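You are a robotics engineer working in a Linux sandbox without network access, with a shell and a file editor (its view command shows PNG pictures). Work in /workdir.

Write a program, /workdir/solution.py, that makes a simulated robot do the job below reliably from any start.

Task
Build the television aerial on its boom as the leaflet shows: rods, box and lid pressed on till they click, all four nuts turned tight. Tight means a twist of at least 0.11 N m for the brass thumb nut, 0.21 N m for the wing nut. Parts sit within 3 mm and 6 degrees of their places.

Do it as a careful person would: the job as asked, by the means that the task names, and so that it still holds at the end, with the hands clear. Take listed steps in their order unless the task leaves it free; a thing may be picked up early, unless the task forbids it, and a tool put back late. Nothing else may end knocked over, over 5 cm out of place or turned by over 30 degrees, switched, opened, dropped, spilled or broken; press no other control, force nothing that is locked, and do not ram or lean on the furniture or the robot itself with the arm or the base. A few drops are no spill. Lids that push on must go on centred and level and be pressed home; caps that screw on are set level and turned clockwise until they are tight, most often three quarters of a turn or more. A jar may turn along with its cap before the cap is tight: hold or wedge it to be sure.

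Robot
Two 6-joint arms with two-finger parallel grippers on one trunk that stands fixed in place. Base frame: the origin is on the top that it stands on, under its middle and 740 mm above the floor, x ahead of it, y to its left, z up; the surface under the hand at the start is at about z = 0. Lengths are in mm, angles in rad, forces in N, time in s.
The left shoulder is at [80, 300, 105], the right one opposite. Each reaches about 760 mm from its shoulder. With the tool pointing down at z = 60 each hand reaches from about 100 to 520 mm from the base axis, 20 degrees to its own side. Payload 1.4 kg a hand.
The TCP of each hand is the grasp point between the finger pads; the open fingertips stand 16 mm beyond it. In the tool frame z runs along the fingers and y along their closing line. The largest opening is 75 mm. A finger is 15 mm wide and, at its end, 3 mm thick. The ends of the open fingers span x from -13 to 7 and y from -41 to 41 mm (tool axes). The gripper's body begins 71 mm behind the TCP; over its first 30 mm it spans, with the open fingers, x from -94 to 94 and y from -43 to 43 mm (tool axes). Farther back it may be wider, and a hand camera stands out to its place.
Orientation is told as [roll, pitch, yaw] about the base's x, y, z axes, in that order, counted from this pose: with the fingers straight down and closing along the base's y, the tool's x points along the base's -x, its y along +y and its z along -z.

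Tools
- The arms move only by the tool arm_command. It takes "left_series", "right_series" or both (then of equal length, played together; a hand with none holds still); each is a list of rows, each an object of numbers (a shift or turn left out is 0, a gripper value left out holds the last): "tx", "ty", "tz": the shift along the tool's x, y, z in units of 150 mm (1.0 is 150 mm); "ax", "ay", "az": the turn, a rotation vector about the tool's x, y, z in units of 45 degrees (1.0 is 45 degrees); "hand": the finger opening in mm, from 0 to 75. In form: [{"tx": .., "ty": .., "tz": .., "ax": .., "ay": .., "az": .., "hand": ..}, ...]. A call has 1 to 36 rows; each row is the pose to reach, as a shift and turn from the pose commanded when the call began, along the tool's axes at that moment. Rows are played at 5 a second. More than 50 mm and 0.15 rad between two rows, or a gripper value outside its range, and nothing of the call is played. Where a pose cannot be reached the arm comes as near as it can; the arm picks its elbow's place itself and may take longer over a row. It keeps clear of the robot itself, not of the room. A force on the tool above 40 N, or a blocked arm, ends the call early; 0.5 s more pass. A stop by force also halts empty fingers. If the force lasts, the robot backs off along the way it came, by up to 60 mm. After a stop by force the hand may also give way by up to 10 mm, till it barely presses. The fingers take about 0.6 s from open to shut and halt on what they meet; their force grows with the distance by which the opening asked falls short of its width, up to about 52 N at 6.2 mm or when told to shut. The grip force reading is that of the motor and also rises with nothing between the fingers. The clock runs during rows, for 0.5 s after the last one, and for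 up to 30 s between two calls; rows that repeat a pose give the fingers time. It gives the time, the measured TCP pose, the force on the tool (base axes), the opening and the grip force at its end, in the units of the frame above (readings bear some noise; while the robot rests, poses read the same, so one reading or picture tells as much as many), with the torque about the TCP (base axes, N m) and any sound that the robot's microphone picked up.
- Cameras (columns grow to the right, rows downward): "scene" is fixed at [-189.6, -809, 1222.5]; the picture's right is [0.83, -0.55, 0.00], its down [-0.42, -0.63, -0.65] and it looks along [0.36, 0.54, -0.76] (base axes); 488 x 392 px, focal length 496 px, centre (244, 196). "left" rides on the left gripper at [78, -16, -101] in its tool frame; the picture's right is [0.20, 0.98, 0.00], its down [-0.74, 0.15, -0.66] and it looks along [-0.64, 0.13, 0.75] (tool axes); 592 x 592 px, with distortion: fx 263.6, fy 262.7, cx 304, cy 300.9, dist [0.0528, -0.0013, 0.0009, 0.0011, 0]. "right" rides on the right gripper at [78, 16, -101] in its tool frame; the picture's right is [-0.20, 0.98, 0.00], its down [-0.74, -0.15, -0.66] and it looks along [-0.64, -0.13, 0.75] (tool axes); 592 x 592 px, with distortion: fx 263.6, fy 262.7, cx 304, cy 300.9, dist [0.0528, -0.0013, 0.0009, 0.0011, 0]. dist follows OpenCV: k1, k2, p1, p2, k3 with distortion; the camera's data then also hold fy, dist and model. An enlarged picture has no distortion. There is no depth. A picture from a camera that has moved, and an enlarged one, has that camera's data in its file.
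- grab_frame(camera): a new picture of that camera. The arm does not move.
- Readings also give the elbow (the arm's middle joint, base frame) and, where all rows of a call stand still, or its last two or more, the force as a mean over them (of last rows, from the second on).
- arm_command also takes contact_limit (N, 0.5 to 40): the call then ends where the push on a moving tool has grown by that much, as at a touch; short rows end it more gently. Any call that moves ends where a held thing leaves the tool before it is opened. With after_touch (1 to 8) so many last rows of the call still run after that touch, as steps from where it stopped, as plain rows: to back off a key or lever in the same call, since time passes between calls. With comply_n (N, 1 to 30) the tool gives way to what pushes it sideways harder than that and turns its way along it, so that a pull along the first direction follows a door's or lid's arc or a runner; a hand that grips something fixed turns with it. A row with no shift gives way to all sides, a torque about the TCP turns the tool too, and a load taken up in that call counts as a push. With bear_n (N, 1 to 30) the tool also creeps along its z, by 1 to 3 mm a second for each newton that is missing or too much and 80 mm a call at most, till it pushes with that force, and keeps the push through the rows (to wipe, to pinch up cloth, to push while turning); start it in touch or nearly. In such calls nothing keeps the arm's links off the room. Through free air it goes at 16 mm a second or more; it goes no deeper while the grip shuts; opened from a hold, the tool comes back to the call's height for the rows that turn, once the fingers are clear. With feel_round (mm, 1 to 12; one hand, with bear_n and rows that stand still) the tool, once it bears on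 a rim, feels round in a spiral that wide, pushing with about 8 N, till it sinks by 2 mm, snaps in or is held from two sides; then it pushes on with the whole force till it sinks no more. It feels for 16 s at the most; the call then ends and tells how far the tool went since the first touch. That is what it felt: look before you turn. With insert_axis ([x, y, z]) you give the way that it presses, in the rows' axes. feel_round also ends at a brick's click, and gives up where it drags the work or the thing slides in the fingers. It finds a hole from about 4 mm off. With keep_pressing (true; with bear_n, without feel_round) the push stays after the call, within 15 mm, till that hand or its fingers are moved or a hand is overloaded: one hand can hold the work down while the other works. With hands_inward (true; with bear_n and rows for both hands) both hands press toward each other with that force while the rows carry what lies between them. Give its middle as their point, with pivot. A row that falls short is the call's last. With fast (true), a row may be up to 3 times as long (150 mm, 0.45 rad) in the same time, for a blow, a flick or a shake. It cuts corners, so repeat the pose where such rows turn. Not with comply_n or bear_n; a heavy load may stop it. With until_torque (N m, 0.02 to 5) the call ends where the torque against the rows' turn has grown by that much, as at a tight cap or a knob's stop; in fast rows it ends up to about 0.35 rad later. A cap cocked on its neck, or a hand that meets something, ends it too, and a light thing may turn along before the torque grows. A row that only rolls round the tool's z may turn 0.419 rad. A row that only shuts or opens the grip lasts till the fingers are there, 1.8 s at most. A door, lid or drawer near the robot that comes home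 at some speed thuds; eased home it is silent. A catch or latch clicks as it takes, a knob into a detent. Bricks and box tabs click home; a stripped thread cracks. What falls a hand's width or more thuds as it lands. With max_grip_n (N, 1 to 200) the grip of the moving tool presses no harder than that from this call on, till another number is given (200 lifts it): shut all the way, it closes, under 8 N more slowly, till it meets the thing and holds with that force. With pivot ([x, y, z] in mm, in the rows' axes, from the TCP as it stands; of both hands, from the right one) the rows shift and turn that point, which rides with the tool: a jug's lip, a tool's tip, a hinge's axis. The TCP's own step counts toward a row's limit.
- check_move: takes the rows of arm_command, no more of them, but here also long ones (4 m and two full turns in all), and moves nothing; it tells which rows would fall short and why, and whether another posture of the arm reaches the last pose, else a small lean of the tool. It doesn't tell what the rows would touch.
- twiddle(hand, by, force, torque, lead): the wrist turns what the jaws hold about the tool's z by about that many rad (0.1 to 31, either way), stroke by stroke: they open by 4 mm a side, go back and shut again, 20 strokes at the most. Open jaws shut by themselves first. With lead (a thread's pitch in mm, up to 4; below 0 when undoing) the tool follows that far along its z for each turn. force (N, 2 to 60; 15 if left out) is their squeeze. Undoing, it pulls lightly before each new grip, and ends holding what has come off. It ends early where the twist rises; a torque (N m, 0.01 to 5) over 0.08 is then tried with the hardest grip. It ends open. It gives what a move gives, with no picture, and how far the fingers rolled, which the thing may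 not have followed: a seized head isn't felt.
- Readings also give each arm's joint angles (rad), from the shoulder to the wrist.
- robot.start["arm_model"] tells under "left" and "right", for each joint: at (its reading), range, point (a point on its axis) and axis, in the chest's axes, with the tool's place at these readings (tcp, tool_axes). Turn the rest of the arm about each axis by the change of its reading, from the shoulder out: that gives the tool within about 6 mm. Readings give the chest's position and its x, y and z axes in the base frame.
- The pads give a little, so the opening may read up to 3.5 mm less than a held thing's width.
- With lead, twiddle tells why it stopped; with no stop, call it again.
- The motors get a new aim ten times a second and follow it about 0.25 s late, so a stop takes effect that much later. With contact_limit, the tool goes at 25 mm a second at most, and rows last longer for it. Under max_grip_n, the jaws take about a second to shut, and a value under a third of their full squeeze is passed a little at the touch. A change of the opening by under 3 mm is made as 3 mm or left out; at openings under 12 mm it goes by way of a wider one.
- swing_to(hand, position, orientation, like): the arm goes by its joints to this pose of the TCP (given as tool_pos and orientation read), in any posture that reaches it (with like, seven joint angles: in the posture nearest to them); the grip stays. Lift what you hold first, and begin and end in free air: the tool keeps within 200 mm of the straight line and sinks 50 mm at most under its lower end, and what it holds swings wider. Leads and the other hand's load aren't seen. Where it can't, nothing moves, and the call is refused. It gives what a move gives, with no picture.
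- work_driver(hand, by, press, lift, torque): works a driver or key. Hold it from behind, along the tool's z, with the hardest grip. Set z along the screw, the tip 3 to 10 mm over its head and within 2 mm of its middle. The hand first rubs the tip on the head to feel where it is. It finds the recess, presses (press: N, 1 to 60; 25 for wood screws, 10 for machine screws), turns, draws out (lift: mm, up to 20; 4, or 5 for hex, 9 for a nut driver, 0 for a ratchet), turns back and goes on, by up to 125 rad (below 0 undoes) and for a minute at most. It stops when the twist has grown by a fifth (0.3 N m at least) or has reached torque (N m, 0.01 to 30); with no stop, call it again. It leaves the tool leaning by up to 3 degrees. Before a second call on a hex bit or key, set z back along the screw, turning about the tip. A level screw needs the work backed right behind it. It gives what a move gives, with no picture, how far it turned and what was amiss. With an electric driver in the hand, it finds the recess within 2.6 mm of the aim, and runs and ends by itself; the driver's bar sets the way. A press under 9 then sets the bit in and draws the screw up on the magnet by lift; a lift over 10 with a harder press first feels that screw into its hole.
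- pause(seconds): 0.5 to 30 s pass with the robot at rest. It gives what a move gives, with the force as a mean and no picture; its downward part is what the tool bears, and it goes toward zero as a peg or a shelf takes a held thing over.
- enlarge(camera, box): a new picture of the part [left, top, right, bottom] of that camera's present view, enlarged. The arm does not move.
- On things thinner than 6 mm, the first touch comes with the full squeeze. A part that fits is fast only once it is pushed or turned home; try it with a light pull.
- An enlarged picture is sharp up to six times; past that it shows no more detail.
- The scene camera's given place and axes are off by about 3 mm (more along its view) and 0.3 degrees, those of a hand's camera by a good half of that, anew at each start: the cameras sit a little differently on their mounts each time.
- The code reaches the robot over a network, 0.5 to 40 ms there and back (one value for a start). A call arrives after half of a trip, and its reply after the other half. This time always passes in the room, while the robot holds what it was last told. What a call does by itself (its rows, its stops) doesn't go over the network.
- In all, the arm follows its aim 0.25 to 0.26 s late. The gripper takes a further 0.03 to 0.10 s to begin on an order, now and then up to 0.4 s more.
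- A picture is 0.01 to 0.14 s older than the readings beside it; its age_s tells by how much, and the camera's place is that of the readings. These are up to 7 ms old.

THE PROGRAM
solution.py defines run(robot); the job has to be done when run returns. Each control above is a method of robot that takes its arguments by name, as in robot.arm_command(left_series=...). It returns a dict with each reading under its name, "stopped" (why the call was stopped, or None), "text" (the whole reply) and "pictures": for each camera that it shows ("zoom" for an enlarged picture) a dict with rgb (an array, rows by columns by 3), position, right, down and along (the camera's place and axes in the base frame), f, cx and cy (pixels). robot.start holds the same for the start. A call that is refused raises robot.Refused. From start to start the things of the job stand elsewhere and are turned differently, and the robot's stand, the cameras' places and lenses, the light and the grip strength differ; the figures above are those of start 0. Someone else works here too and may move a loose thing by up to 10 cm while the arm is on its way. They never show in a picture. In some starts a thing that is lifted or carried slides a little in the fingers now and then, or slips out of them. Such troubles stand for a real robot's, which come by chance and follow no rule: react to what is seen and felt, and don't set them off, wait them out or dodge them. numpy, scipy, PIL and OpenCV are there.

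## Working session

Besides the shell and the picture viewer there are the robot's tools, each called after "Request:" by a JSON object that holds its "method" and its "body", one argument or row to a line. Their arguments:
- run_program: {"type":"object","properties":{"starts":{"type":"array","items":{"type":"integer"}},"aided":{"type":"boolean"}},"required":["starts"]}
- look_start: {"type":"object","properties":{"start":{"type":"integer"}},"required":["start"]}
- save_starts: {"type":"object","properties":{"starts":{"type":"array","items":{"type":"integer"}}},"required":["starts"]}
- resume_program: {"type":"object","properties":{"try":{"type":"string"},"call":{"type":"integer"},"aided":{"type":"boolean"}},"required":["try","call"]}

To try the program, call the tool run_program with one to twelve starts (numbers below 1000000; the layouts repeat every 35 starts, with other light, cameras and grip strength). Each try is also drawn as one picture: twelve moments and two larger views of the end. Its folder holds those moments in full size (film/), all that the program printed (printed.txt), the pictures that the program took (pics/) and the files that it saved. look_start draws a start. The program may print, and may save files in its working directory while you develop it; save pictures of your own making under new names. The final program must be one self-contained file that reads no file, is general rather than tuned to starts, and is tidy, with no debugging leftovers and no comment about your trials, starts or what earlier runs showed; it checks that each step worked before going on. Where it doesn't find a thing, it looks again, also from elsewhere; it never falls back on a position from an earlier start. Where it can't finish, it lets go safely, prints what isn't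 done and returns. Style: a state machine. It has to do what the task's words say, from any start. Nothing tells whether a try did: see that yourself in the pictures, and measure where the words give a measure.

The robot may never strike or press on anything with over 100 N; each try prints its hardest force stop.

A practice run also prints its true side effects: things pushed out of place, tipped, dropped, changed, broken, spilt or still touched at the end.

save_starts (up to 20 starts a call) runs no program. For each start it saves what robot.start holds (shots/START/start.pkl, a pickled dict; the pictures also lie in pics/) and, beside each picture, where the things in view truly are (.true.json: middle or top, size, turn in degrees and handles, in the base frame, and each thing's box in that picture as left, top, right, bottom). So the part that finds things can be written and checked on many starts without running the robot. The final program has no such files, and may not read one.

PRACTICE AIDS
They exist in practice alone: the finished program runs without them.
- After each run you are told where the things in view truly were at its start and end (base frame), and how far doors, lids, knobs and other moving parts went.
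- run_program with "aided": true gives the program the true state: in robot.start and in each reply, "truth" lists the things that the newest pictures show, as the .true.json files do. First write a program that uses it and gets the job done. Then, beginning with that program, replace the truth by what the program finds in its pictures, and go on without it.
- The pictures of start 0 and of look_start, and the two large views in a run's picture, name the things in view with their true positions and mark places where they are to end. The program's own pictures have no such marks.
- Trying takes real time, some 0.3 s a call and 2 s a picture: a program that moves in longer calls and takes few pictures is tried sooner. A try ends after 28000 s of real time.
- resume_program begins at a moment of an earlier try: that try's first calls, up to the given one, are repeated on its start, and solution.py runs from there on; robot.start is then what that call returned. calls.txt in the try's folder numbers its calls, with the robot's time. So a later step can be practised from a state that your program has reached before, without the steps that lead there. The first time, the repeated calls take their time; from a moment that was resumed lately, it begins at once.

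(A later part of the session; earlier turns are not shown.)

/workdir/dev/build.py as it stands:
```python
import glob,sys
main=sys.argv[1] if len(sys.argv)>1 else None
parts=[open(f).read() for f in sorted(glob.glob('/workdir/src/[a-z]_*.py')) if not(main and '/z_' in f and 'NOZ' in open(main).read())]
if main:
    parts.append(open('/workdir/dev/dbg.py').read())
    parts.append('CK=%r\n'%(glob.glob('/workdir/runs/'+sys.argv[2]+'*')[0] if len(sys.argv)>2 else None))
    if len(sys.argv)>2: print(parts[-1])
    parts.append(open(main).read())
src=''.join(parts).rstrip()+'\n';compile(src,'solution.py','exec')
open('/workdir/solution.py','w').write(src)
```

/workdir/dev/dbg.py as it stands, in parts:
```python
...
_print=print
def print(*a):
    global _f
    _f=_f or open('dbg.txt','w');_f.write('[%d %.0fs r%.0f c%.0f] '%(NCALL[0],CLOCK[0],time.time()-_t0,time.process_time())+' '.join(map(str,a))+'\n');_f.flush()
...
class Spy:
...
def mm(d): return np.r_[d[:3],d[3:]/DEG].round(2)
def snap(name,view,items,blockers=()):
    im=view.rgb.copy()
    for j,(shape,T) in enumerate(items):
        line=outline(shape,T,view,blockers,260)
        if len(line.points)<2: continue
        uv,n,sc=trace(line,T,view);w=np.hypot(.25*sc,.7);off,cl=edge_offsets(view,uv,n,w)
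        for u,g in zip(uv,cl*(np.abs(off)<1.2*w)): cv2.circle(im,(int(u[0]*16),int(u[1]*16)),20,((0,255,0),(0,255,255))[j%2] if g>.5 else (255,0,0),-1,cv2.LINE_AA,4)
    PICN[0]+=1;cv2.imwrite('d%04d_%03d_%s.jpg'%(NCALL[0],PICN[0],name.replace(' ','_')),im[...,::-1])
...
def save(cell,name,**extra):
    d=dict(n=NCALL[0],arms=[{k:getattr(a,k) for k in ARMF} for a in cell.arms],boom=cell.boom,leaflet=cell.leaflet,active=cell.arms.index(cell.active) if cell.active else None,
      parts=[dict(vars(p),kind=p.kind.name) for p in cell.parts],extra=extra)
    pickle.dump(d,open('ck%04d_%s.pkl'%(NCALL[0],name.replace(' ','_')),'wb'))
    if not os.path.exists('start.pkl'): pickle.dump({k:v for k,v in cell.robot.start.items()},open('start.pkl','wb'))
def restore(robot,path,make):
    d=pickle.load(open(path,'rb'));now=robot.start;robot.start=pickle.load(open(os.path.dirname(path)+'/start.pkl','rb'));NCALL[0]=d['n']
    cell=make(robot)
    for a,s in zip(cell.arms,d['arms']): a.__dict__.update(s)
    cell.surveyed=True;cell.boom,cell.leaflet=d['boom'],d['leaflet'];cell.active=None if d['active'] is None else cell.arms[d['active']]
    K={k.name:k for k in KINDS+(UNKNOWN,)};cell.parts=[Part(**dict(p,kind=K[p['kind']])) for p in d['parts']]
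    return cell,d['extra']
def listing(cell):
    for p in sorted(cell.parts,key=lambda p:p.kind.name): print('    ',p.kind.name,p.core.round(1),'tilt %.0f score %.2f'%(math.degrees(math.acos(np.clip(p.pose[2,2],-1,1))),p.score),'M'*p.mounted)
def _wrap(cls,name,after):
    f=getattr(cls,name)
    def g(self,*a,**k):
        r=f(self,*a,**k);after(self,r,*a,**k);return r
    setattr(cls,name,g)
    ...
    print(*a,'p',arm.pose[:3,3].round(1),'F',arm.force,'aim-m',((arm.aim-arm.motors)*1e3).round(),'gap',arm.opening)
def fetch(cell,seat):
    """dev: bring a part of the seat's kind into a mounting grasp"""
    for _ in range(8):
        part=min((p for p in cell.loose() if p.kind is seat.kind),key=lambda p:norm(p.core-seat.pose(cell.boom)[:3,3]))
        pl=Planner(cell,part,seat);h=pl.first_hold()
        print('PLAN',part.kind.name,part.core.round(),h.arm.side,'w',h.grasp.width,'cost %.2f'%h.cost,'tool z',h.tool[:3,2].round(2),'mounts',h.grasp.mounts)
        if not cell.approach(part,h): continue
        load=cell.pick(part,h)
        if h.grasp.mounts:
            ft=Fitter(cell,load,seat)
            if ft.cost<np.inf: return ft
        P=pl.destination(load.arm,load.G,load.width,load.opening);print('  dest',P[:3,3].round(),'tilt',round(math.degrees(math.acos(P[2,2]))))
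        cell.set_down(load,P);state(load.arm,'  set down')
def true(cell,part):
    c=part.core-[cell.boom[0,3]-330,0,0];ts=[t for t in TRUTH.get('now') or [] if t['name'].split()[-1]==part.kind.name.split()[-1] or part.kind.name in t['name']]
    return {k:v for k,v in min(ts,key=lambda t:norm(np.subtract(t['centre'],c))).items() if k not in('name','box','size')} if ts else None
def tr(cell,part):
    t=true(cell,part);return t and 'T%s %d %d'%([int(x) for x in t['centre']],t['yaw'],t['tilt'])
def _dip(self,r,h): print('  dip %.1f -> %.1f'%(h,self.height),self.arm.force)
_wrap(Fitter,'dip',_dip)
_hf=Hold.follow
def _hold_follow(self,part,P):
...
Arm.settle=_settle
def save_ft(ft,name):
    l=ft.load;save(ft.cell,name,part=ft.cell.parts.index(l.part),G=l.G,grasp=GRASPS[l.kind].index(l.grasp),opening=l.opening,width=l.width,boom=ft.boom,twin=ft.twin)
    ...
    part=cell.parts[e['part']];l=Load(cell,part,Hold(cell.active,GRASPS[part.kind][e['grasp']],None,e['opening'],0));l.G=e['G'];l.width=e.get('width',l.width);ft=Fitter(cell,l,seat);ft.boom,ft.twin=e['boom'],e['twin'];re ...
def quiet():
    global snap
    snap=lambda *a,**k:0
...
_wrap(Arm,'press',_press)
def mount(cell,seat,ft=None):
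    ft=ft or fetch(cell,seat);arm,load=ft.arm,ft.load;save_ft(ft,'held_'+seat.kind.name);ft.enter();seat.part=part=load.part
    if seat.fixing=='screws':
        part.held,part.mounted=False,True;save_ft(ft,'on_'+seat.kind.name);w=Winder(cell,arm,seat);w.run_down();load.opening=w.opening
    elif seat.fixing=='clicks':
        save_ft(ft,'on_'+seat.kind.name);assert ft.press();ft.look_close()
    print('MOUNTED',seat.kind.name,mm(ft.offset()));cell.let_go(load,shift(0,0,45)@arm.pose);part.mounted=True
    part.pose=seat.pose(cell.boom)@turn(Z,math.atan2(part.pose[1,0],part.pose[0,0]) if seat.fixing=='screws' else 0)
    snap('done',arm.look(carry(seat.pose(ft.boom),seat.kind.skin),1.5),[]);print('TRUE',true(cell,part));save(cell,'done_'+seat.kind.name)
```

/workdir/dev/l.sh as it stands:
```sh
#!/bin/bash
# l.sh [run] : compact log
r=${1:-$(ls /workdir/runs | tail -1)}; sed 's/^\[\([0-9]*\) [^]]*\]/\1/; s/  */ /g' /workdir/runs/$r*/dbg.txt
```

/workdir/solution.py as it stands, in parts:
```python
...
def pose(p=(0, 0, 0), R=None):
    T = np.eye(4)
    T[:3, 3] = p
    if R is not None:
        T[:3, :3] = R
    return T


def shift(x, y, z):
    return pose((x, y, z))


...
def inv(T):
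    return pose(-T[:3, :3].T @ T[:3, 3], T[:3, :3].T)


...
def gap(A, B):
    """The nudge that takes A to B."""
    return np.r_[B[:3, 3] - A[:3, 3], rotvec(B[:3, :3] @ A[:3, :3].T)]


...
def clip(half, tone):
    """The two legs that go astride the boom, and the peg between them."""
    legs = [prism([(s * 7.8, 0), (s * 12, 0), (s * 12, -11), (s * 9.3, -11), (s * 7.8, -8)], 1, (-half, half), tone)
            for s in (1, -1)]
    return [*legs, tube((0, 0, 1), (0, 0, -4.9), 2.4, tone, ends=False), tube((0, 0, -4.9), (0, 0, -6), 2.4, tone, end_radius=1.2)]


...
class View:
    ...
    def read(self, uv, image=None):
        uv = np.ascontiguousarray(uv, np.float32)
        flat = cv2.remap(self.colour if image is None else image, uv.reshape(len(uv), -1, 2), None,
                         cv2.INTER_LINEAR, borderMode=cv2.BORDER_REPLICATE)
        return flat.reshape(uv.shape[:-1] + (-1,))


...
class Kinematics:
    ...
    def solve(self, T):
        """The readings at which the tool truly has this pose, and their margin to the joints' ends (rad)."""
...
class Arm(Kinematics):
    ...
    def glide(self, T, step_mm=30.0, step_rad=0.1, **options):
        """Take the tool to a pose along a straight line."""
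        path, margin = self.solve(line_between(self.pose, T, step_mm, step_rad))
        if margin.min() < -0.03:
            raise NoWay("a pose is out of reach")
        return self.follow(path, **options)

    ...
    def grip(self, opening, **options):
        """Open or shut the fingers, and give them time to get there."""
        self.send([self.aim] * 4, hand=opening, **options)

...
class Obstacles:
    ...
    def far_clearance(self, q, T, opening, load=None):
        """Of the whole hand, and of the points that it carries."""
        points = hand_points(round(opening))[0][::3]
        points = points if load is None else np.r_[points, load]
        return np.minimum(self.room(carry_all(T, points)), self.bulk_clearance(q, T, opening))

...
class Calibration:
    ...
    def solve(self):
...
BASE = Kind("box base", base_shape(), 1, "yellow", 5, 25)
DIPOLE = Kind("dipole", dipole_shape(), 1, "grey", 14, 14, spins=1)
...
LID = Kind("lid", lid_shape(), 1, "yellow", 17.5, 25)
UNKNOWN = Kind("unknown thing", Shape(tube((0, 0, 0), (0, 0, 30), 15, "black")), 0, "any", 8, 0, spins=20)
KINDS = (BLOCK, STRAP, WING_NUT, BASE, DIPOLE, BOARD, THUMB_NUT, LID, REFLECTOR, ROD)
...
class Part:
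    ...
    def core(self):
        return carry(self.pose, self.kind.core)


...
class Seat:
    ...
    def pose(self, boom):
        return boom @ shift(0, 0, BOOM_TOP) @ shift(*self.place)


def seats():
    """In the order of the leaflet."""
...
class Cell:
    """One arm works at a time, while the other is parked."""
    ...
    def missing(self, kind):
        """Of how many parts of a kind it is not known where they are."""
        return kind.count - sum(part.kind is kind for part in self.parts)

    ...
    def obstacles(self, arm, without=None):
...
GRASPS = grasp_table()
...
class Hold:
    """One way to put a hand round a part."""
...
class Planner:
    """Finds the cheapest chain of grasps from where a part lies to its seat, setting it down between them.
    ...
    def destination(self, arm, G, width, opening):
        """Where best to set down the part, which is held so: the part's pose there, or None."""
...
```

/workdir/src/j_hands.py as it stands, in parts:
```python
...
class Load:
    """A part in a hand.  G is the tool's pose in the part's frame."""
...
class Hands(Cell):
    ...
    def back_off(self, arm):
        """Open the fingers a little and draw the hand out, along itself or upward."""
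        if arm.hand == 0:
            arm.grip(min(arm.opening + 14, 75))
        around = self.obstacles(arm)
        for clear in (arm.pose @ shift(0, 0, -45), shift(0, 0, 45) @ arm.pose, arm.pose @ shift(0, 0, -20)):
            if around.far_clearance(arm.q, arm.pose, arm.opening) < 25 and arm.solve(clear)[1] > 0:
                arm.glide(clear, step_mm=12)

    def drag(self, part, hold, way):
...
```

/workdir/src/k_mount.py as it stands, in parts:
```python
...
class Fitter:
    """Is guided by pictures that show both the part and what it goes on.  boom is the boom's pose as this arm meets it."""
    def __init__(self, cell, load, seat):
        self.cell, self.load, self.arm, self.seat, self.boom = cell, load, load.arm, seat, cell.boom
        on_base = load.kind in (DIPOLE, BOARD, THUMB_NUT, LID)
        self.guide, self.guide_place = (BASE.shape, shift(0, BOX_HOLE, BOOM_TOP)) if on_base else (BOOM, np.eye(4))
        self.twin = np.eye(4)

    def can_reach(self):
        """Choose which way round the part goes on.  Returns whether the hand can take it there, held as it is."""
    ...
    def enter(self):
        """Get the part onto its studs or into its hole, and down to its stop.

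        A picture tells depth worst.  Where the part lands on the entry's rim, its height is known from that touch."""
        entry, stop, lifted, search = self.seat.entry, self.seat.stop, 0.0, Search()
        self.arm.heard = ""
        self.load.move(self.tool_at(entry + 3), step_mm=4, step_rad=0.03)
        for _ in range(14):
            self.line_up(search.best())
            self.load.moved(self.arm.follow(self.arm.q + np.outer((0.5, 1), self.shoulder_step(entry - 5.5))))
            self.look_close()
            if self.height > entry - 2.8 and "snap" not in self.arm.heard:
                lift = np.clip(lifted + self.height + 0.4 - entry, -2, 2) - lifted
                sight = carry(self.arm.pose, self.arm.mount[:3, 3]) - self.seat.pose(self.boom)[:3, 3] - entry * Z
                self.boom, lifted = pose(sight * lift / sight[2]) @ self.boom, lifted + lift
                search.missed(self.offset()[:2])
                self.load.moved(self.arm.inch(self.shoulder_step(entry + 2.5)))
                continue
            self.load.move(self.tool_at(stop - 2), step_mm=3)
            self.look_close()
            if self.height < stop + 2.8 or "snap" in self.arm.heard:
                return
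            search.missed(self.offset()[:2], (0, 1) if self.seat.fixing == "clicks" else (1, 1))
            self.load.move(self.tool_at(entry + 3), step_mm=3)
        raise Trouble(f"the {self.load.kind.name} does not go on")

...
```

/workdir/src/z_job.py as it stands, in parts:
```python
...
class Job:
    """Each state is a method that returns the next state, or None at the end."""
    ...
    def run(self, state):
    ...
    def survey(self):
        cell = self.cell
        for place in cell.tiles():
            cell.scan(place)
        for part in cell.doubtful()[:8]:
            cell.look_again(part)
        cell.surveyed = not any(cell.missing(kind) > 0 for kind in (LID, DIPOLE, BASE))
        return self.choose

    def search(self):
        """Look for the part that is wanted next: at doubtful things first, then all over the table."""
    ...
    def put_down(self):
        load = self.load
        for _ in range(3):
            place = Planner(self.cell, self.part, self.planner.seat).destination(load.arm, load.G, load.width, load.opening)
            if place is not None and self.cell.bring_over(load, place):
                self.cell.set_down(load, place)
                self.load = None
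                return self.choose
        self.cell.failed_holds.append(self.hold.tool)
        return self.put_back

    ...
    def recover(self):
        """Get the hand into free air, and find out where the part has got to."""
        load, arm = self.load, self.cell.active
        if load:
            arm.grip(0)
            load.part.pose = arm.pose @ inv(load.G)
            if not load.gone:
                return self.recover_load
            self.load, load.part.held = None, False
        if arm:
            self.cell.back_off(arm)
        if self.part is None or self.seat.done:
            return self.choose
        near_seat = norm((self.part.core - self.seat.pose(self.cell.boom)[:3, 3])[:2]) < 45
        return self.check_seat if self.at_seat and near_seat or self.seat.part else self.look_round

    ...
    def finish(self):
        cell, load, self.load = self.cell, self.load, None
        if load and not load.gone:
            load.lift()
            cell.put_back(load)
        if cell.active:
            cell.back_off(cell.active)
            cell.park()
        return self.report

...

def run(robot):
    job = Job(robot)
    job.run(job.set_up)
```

```bash
cd /workdir; python - <<'E'
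def sub(f,a,b,n=1):
    s=open('/workdir/'+f).read(); assert s.count(a)>=1,(f,a); open('/workdir/'+f,'w').write(s.replace(a,b,n))
sub('src/z_job.py','cell.surveyed = not any(cell.missing(kind) > 0 for kind in (LID, DIPOLE, BASE))','cell.surveyed = True')
sub('src/z_job.py','''        load, arm = self.load, self.cell.active
        if load:
            arm.grip(0)
            load.part.pose = arm.pose @ inv(load.G)
            if not load.gone:
                return self.recover_load
            self.load, load.part.held = None, False
''','''        load, arm = self.load, self.cell.active
        if load and load.part.held:
            arm.grip(0)
            load.part.pose = arm.pose @ inv(load.G)
            if not load.gone:
                return self.recover_load
            load.part.held = False
        self.load = None
''')
sub('src/z_job.py','''            place = Planner(self.cell, self.part, self.planner.seat).destination(load.arm, load.G, load.width, load.opening)
''','''            place = self.planner.destination(load.arm, load.G, load.width, load.opening)
''')
sub('src/z_job.py','''                return self.choose
        self.cell.failed_holds''','''                return self.choose
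            self.planner = Planner(self.cell, self.part, self.planner.seat)
        self.cell.failed_holds''')
sub('src/z_job.py','if load and not load.gone:','if load and load.part.held and not load.gone:')
sub('src/k_mount.py','''        self.arm.heard = ""
''','')
sub('src/k_mount.py','''        self.twin = np.eye(4)
''','''        self.twin, self.arm.heard = np.eye(4), ""
''')
sub('src/j_hands.py','''        if arm.hand == 0:
            arm.grip(min(arm.opening + 14, 75))
        around = self.obstacles(arm)
        for clear in (arm.pose @ shift(0, 0, -45), shift(0, 0, 45) @ arm.pose, arm.pose @ shift(0, 0, -20)):
            if around.far_clearance(arm.q, arm.pose, arm.opening) < 25 and arm.solve(clear)[1] > 0:
                arm.glide(clear, step_mm=12)
''','''        if arm.hand == 0:
            arm.grip(min(arm.opening + 14, 75))
        for way in (-35 * arm.pose[:3, 2], 35 * Z, 20 * Z):
            clear = pose(way) @ arm.pose
            if self.obstacles(arm).far_clearance(arm.q, arm.pose, arm.opening) < 20 and arm.solve(clear)[1] > 0:
                arm.glide(clear, step_mm=12)
''')
s=open('dev/dbg.py').read()
a=s.index('def fetch(');b=s.index('def true(');s=s[:a]+s[b:]
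a=s.index('def _dip(');b=s.index('_hf=Hold.follow');s=s[:a]+s[b:]
a=s.index('def save_ft(');b=s.index('def quiet');s=s[:a]+s[b:]
a=s.index('def mount(');s=s[:a]
s=s.replace("      parts=[dict(vars(p),kind=p.kind.name) for p in cell.parts],extra=extra)","      parts=[dict(vars(p),kind=p.kind.name) for p in cell.parts],extra=extra,looks=cell.looks,failed=cell.failed_holds)")
s=s.replace("    cell.surveyed=True;","    cell.looks=d.get('looks',[]);cell.failed_holds=d.get('failed',[]);cell.surveyed=True;")
s+='''
def _missed(self,r,across,axes=(1,1)): print('  MISS',np.round(across,1),axes)
_wrap(Search,'missed',_missed)
def _fas(self,r,arm,seat,T):
    print('  at_seat',None if r is None else mm(gap(np.eye(4),r)).round(1),[round(l[1].score,2) for l in LAST]);l=LAST[-1];snap('seat_'+seat.kind.name,l[2],[(seat.kind.shape,l[1].pose)],l[3])
_wrap(Hands,'find_at_seat',_fas)
def _fh(self,r): print('  chain',self.kind.name,self.part.core.round(),'tilt %d'%math.degrees(math.acos(np.clip(self.part.pose[2,2],-1,1))),'cost %.2f'%r[0],*((r[1].arm.side,'w',r[1].grasp.width,'z',r[1].tool[:3,2].round(2),'M'*r[1].grasp.mounts) if r[1] else ()))
_wrap(Planner,'first_hold',_fh)
def _de(self,P,*a): print('  dest',None if P is None else (P[:3,3].round().tolist(),round(math.degrees(math.acos(np.clip(P[2,2],-1,1))))))
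_wrap(Planner,'destination',_de)
_no=Cell.notice
def _notice(self,arm,view,without=None):
    before=list(self.parts);_no(self,arm,view,without)
    new=[p for p in self.parts if p not in before];gone=[p for p in before if p not in self.parts]
    if new or gone:
        if self.surveyed: print('  notice',*['+%s%s %.2f'%(p.kind.name,p.core.round().astype(int),p.score) for p in new],*['-%s%s'%(p.kind.name,p.core.round().astype(int)) for p in gone])
        snap('notice',view,[(p.kind.shape,p.pose) for p in new+gone])
Cell.notice=_notice
def _state(name):
    f=getattr(Job,name)
    def g(self):
        c=self.cell
        if name in('choose','fit','search','look_round','recover'):
            l=self.load;ix=lambda p:c.parts.index(p) if p in c.parts else None
            save(c,name+'_'+(self.part.kind.name if self.part else ''),state=name,seats=[(ix(s.part),s.fixed,s.done) for s in self.seats],seat=self.seats.index(self.seat) if self.seat else None,
                 part=ix(self.part),lost=self.part and (self.part.kind.name,self.part.pose),at_seat=self.at_seat,load=l and dict(G=l.G,grasp=GRASPS[l.kind].index(l.grasp),opening=l.opening,width=l.width,origin=l.origin))
        print('>',name,self.part.kind.name if self.part else '')
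        r=f(self)
        if name=='survey': listing(c)
        if name=='set_up': print('boom',c.boom[:3,3],'leaflet',c.leaflet[:3,3])
        if name=='calibrate': print('boom',c.boom[:3,3])
        if name in('tick_off','put_down'): print('  true',tr(c,self.part))
        return r
    g.__name__=name;setattr(Job,name,g)
if 'Job' in globals():
    for _n in 'set_up calibrate survey search look_round choose approach drag pick put_down put_back fit press release screw check_seat tick_off recover recover_load finish report'.split(): _state(_n)
def resume(robot):
    cell,e=restore(robot,CK,Hands);job=Job(robot);job.cell=cell;S=job.seats;K={k.name:k for k in KINDS+(UNKNOWN,)}
    if 'seats' not in e:
        for s in S[:sum(p.mounted for p in cell.parts)]: s.done=True
        return job,job.choose
    for s,(i,f,d) in zip(S,e['seats']): s.part,s.fixed,s.done=None if i is None else cell.parts[i],f,d
    job.seat=None if e['seat'] is None else S[e['seat']];job.at_seat=e['at_seat']
    job.part=cell.parts[e['part']] if e['part'] is not None else e['lost'] and Part(K[e['lost'][0]],e['lost'][1])
    if e['load']:
        l=e['load'];job.hold=Hold(cell.active,GRASPS[job.part.kind][l['grasp']],l['origin'],l['opening'],0);job.load=Load(cell,job.part,job.hold)
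        job.load.G,job.load.width,job.load.origin=l['G'],l['width'],l['origin'];job.planner=Planner(cell,job.part,job.seat);job.fitter=Fitter(cell,job.load,job.seat);job.fitter.can_reach()
    return job,getattr(job,e['state'])
'''
s=s.replace("return t and 'T%s %d %d'","return t and 'T%s %d %d'").replace("def tr(cell,part):\n    t=true(cell,part);return t and","def tr(cell,part):\n    t=true(cell,part);return '' if not t else")
open('dev/dbg.py','w').write(s)
open('dev/mr.py','w').write('''def run(robot):
    robot=Spy(robot)
    try:
        if CK: job,state=resume(robot)
        else: job=Job(robot);state=job.set_up
        job.run(state)
    except Exception:
        print(traceback.format_exc());raise
    _print('done',sum(s.done for s in job.seats),'of 19; cpu %.0f'%time.process_time())
''')
E
python dev/build.py dev/mr.py 032_start0/ck1278; python -c "import solution"; python -m pyflakes solution.py 2>&1 | head; tail -3 runs/032_start0/calls.txt
```

```text
CK='/workdir/runs/032_start0/ck1278_done_thumb_nut.pkl'

python3.13: No module named pyflakes
1319 2293.0 s arm_command
1320 2294.6 s arm_command
1321 2294.6 s enlarge
```

Request:
{"method": "resume_program", "body": {
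  "try": "032_start0",
  "call": 1278,
  "aided": true
}}

```text
start 0: the program ran to its end; ended at 3608 s after 1285 calls; force stops 0; side effects: none; picture: runs/034_start0/film.png
truly, at the start (base frame, mm): folded dipole middle [476.0, 504.0, 11.0], turned -149.0 degrees; matching board middle [478.0, 52.0, 7.0], turned -87.0 degrees; mast clamp block middle [227.0, 440.0, 11.0], turned 176.0 degrees; mast clamp strap middle [687.0, 407.0, 8.0], turned 54.0 degrees; short aerial rod middle [195.0, -409.0, 8.0], turned 138.0 degrees; short aerial rod middle [196.0, -222.0, 8.0], turned -12.0 degrees; short aerial rod middle [444.0, -271.0, 8.0], turned 22.0 degrees; short aerial rod middle [582.0, -336.0, 8.0], turned 149.0 degrees; short aerial rod middle [331.0, -394.0, 8.0], turned 36.0 degrees; short aerial rod middle [587.0, -437.0, 8.0], turned -104.0 degrees; short aerial rod middle [184.0, 0.0, 8.0], turned -176.0 degrees; short aerial rod middle [416.0, -127.0, 8.0], turned -11.0 degrees; long reflector rod middle [160.0, 204.0, 8.0], turned -6.0 degrees; junction box base middle [457.0, 291.0, 19.0], turned -83.0 degrees; brass thumb nut middle [484.0, -77.0, 9.0], turned 167.0 degrees; junction box lid middle [494.0, 162.0, 18.0], turned 69.0 degrees
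truly, at the end (base frame, mm): folded dipole middle [330.0, 130.0, 45.0], turned -90.0 degrees; mast clamp block middle [330.0, 257.0, 42.0], turned 90.0 degrees; mast clamp strap middle [330.0, 257.0, 61.0], turned -90.0 degrees; short aerial rod middle [330.0, -155.0, 34.0], turned -90.0 degrees; short aerial rod middle [330.0, -26.0, 34.0], turned -90.0 degrees; short aerial rod middle [330.0, -69.0, 34.0], turned 90.0 degrees; short aerial rod middle [330.0, -198.0, 34.0], turned -89.0 degrees; short aerial rod middle [330.0, -112.0, 34.0], turned 90.0 degrees; short aerial rod middle [330.0, -241.0, 34.0], turned 90.0 degrees; short aerial rod middle [330.0, 60.0, 34.0], turned 91.0 degrees; short aerial rod middle [330.0, 17.0, 34.0], turned 90.0 degrees; long reflector rod middle [330.0, 191.0, 34.0], turned 90.0 degrees; junction box lid middle [330.0, 112.0, 53.0], turned -90.0 degrees; tuner module middle [287.0, -658.0, 31.0], turned -90.0 degrees; yellow plug-in module middle [287.0, -572.0, 32.0], turned -90.0 degrees; red plug-in module middle [347.0, -658.0, 32.0], turned -90.0 degrees
done 19 of 19; cpu 101
```

```bash
cd /workdir; dev/l.sh 034 | cut -c1-170 | head -75; dev/l.sh 034 | grep -E "MISS|pressed|!|recover" | cut -c1-130 | tail -40; tail -2 runs/034_start0/dbg.txt
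```

```text
1278 > choose 
1278 chain lid [508. 166. 12.] tilt 2 cost 1.95 left w 43 z [ 0.44 -0.13 -0.89] 
1278 > approach lid
1281 refind lid 0.92 moved [-4.74 -8.24 1.6 -0.6 -0.62 -3.52] vs rest [-3.72 0.5 1.45]
1281 hold.follow [-4.74 -8.24 1.6 -0.6 -0.62 -3.52] floor -4.8 score 
1281 > choose lid
1281 chain lid [504. 158. 14.] tilt 1 cost 1.96 left w 43 z [ 0.45 -0.17 -0.88] 
1281 > approach lid
1283 refind lid 0.92 moved [ 2.09 3.63 0.49 0.03 -0.22 0.62] vs rest [-3.23 0.52 1.24]
1283 hold.follow [ 2.09 3.63 0.49 0.03 -0.22 0.62] floor -4.2 score 
1283 > pick lid
1285 hold.follow [-1.25 -3.36 0.07 -0.45 -0.66 -0.42] floor -3.6 score 0.88
1293 settled [ 0.53 1.26 -0.88] -> [-0.57 -0.58 0.09 -0.32 0.13 -0.17] calls 7 F [0. 0. 0.3]
1296 held lid True [0.85, 0.86] G [ 0.3 -0.2 0.1 0.6 0.1 -0.1] gap 42.0
1296 > put_down lid
1296 dest ([440.0, 465.0, 0.0], 0)
1302 true T[429, 466, 18] 180 0
1302 > choose lid
1302 chain lid [440. 465. 18.] tilt 0 cost 0.00 left w 43 z [ 0. 0. -1.] M
1302 > approach lid
1304 refind lid 0.9 moved [ 0.04 -2.66 -0.01 0.73 -0.1 -0.45] vs rest [-0.01 0.73 -0.1 ]
1304 hold.follow [ 0.04 -2.66 -0.01 0.73 -0.1 -0.45] floor -0.5 score 0.84
1304 > pick lid
1306 hold.follow [-1.78 2.48 -0.74 -0.09 0.81 0.32] floor -1.4 score 0.92
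1313 settled [-0.23 -0.21 -1.53] -> [-0.04 1.05 -0.19 0.16 -0.03 0.07] calls 6 F [2. 0.7 0.9]
1316 held lid True [0.9, 0.9] G [ 2.6 -0.1 -0. -0.3 0.8 -0.3] gap 42.2
1316 > fit lid
1319 look 0.93 [ 2.9 -0.2 0.3 -0.4 -0. -0.3] guide 0.84 [1.7 2. 0. ] off [-3.5 -4.2 40.7 -0.7 0.9 0. ] T[325, 108, 93] -90 1
1321 look 0.83 [ 2.4 0.4 1.3 0. -0.6 -0.1] guide 0.67 [1.4 1.8 0. ] off [-1.3 -0.6 10.8 0.2 0.7 -0. ] T[331, 115, 62] -90 1
1326 look 0.92 [ 2.8 -0.1 0.5 -0.3 -0.1 -0.2] guide 0.83 [-0.1 -0.8 0. ] off [ 2.9 2.1 8.5 -0. -0.1 -0.2] T[332, 114, 61] -90 1
1331 look 0.94 [ 2.9 -0.2 0.3 -0.4 0. -0.2] guide 0.9 [-0.1 -0.5 0. ] off [ 0.8 -1. 8.8 -1. 0.4 0.1] T[330, 111, 61] -90 1
1334 look 0.92 [ 2.9 -0.2 0.3 -0.4 0. -0.2] guide 0.96 [ 0.4 -0.5 0. ] off [-0. -0.7 8.8 -1. 0.5 0.1] T[330, 111, 61] -90 1
1337 look 0.93 [ 2.9 -0.2 0.3 -0.4 0. -0.2] guide 0.97 [ 0.2 -0.3 0. ] off [ 0. -0.5 8.8 -0.9 0.5 0.1] T[330, 112, 61] -90 1
1339 look 0.85 [ 2.8 -0.2 0.4 -0.4 0. -0.2] guide 0.0 [ 0.2 -0.3 0. ] off [-1.1 0. 1.8 -0.3 1.5 0. ] T[329, 112, 54] -90 0
1341 look 0.85 [ 2.8 -0.2 0.4 -0.4 -0. -0.2] guide 0.97 [ 0.2 -0.1 0. ] off [-0.3 -0.5 2.1 -0. -0.2 0.2] T[329, 112, 54] -90 1
1341 > press lid
1345 ! arm_command None {'heard': 'snap'}
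1346 pressed True snap p [336.9 110.8 76.4] F [-1.4 -0.1 -0.9] aim-m [ 2. -2. -5. 9. -5. 3.] gap 42.2
1346 > release lid
1348 > check_seat lid
1349 at_seat [ 0.2 -0.1 -0.7 -0.2 2.3 0.2] [0.85, 0.97, 0.81, 0.93]
1349 > tick_off lid
1349 true T[330, 112, 53] -90 0
1349 > choose lid
1349 chain reflector [172. 203. 9.] tilt 90 cost 3.81 left w 6 z [-0. 0.01 -1. ] 
1349 > approach reflector
1351 refind reflector 0.85 moved [ 1.98 1.99 -0.39 -0.41 -0.46 0.48] vs rest [ 0.74 0.1 -0.21]
1351 hold.follow [ 1.98 1.99 -0.39 -0.41 -0.46 0.48] floor 0.7 score 0.93
1351 > pick reflector
1353 hold.follow [-1.82 -1.89 0.75 0.18 0.94 -0.67] floor 1.3 score 0.83
1357 settled [-0.97 1.5 -0.61] -> [-0.5 0.24 -0.7 -0.06 0.11 -0. ] calls 3 F [ 0.9 0. -0.5]
1360 held reflector True [0.9, 0.9] G [-0.4 -0.1 0.9 -0.3 0.2 -0.2] gap 4.8
1360 > put_down reflector
1360 dest ([123.0, 121.0, 8.0], 90)
1367 true T[114, 123, 8] 60 90
1367 > choose reflector
1367 chain reflector [125. 125. 8.] tilt 89 cost 1.58 left w 24 z [-0.36 -0.63 -0.68] 
1367 > approach reflector
1369 refind reflector 0.58 moved [-4.56 -3.75 -0.44 -0.29 -0.45 1.06] vs rest [-0.44 -0.29 -0.45]
1369 hold.follow [-4.56 -3.75 -0.44 -0.29 -0.45 1.06] floor -0.5 score 0.87
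1369 notice +unknown thing[ 84 233 8] 0.00 +rod[188 -9 4] 0.56 +unknown thing[100 216 8] 0.00 -rod[195 0 7]
1369 > pick reflector
1371 hold.follow [ 2.79 1.9 0.7 -0.38 -0.05 1.61] floor 0.1 score 0.7
1377 settled [ 0.4 -1.08 0.69] -> [-0.23 -0. 0.66 0.07 0.12 0.26] calls 5 F [ 0.8 -0.4 0.6]
1380 held reflector True [0.74, 0.74] G [ 1.3 0.3 -0.8 1. -1.5 1.5] gap 23.4
1380 > put_down reflector
1380 dest ([125.0, 125.0, 11.0], 0)
1384 notice +rod[186 0 5] 0.64 -rod[188 -9 4]
1387 true T[117, 124, 14] 60 0
1387 > choose reflector
1387 chain reflector [125. 125. 16.] tilt 0 cost 0.00 left w 16 z [ 0. 0. -1.] M
1387 > approach reflector
1389 refind reflector 0.83 moved [ 4.03 0.83 -0.39 0.51 0.02 0. ] vs rest [-0.39 0.51 0.02]
1389 hold.follow [ 4.03 0.83 -0.39 0.51 0.02 0. ] floor -0.5 score 0.8
1389 notice +unknown thing[194 -48 8] 0.00
1461 pressed False p [341.1 189.1 46.5] F [-1.4 2. 0.7] aim-m [ 1. 1. -5. 8. -1. 1.] gap 15.4
1461 > recover reflector
1462 > recover_load reflector
1495 MISS [ 0.9 -0.5] (0, 1)
1515 ! arm_command None {'heard': 'snap'}
1516 pressed True snap p [339.2 189.6 48.2] F [ 0.2 1. -1.5] aim-m [ 0. -8. -6. 11. -7. 5.] gap 15.2
1578 MISS [-1.8 0.1] (1, 1)
1595 ! arm_command None {'heard': 'snap'}
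1596 pressed True snap p [336.8 58.1 49.5] F [-2.2 2.2 -1.9] aim-m [ 2. -6. 2. 7. 2. -0.] gap 15.2
1696 ! arm_command None {'heard': 'snap'}
1697 pressed True snap p [340.1 16. 48.5] F [-0.3 0.4 -0.1] aim-m [ 2. -3. -5. 12. -11. 4.] gap 15.2
1796 ! arm_command None {'heard': 'snap'}
1797 pressed True snap p [340.3 -26.7 47.4] F [-0.2 -0.3 -0.6] aim-m [ 7. -4. -2. 5. -8. 4.] gap 15.2
1864 MISS [0.6 0.6] (0, 1)
1881 MISS [-2.5 -0.7] (1, 1)
1904 MISS [ 0.5 -0.4] (0, 1)
1937 MISS [-0.2 -1.3] (0, 1)
1955 MISS [ 0.8 -0. ] (0, 1)
1982 MISS [-0. 1.3] (0, 1)
2015 MISS [ 0.4 -1.9] (0, 1)
2029 MISS [0.7 1.8] (0, 1)
2053 MISS [0.8 1.7] (0, 1)
2081 MISS [ 0.7 -1.4] (0, 1)
2111 MISS [ 0.6 -1.1] (0, 1)
2146 MISS [ 0.6 -1.2] (0, 1)
2175 MISS [ 0.5 -0.4] (0, 1)
2204 MISS [ 0.6 -1.9] (0, 1)
2205 > recover rod
2206 > recover_load rod
2245 ! arm_command None {'heard': 'snap'}
2246 pressed True snap p [338.3 -69.2 47.6] F [-1.6 -0.6 -2.3] aim-m [ 6. -1. -11. 15. -4. 6.] gap 15.2
2332 ! arm_command None {'heard': 'snap'}
2333 pressed True snap p [ 340.1 -112.4 48.5] F [ 2. 1.1 -1.4] aim-m [ 7. -1. -8. 15. -10. 5.] gap 15.2
2392 MISS [-1. 0.4] (1, 1)
2425 ! arm_command None {'heard': 'snap'}
2426 pressed True snap p [ 339.4 -154.7 48.6] F [-1.5 -0.9 0.1] aim-m [ 8. -6. -11. 13. 6. 4.] gap 15.2
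2470 ! arm_command None {'heard': 'snap'}
2471 pressed True snap p [ 339.6 -198. 48.5] F [ 2.7 -0.1 0.9] aim-m [ 8. -8. -5. 16. -10. 5.] gap 15.2
2558 ! arm_command None {'heard': 'snap'}
2559 pressed True snap p [ 339.5 -240.7 47.3] F [-0.2 0.1 -1.3] aim-m [ 6. -6. -5. 14. 2. 5.] gap 15.2
[2563 3608s r1327 c101] > report rod
[2563 3608s r1327 c101] The aerial is built.
```

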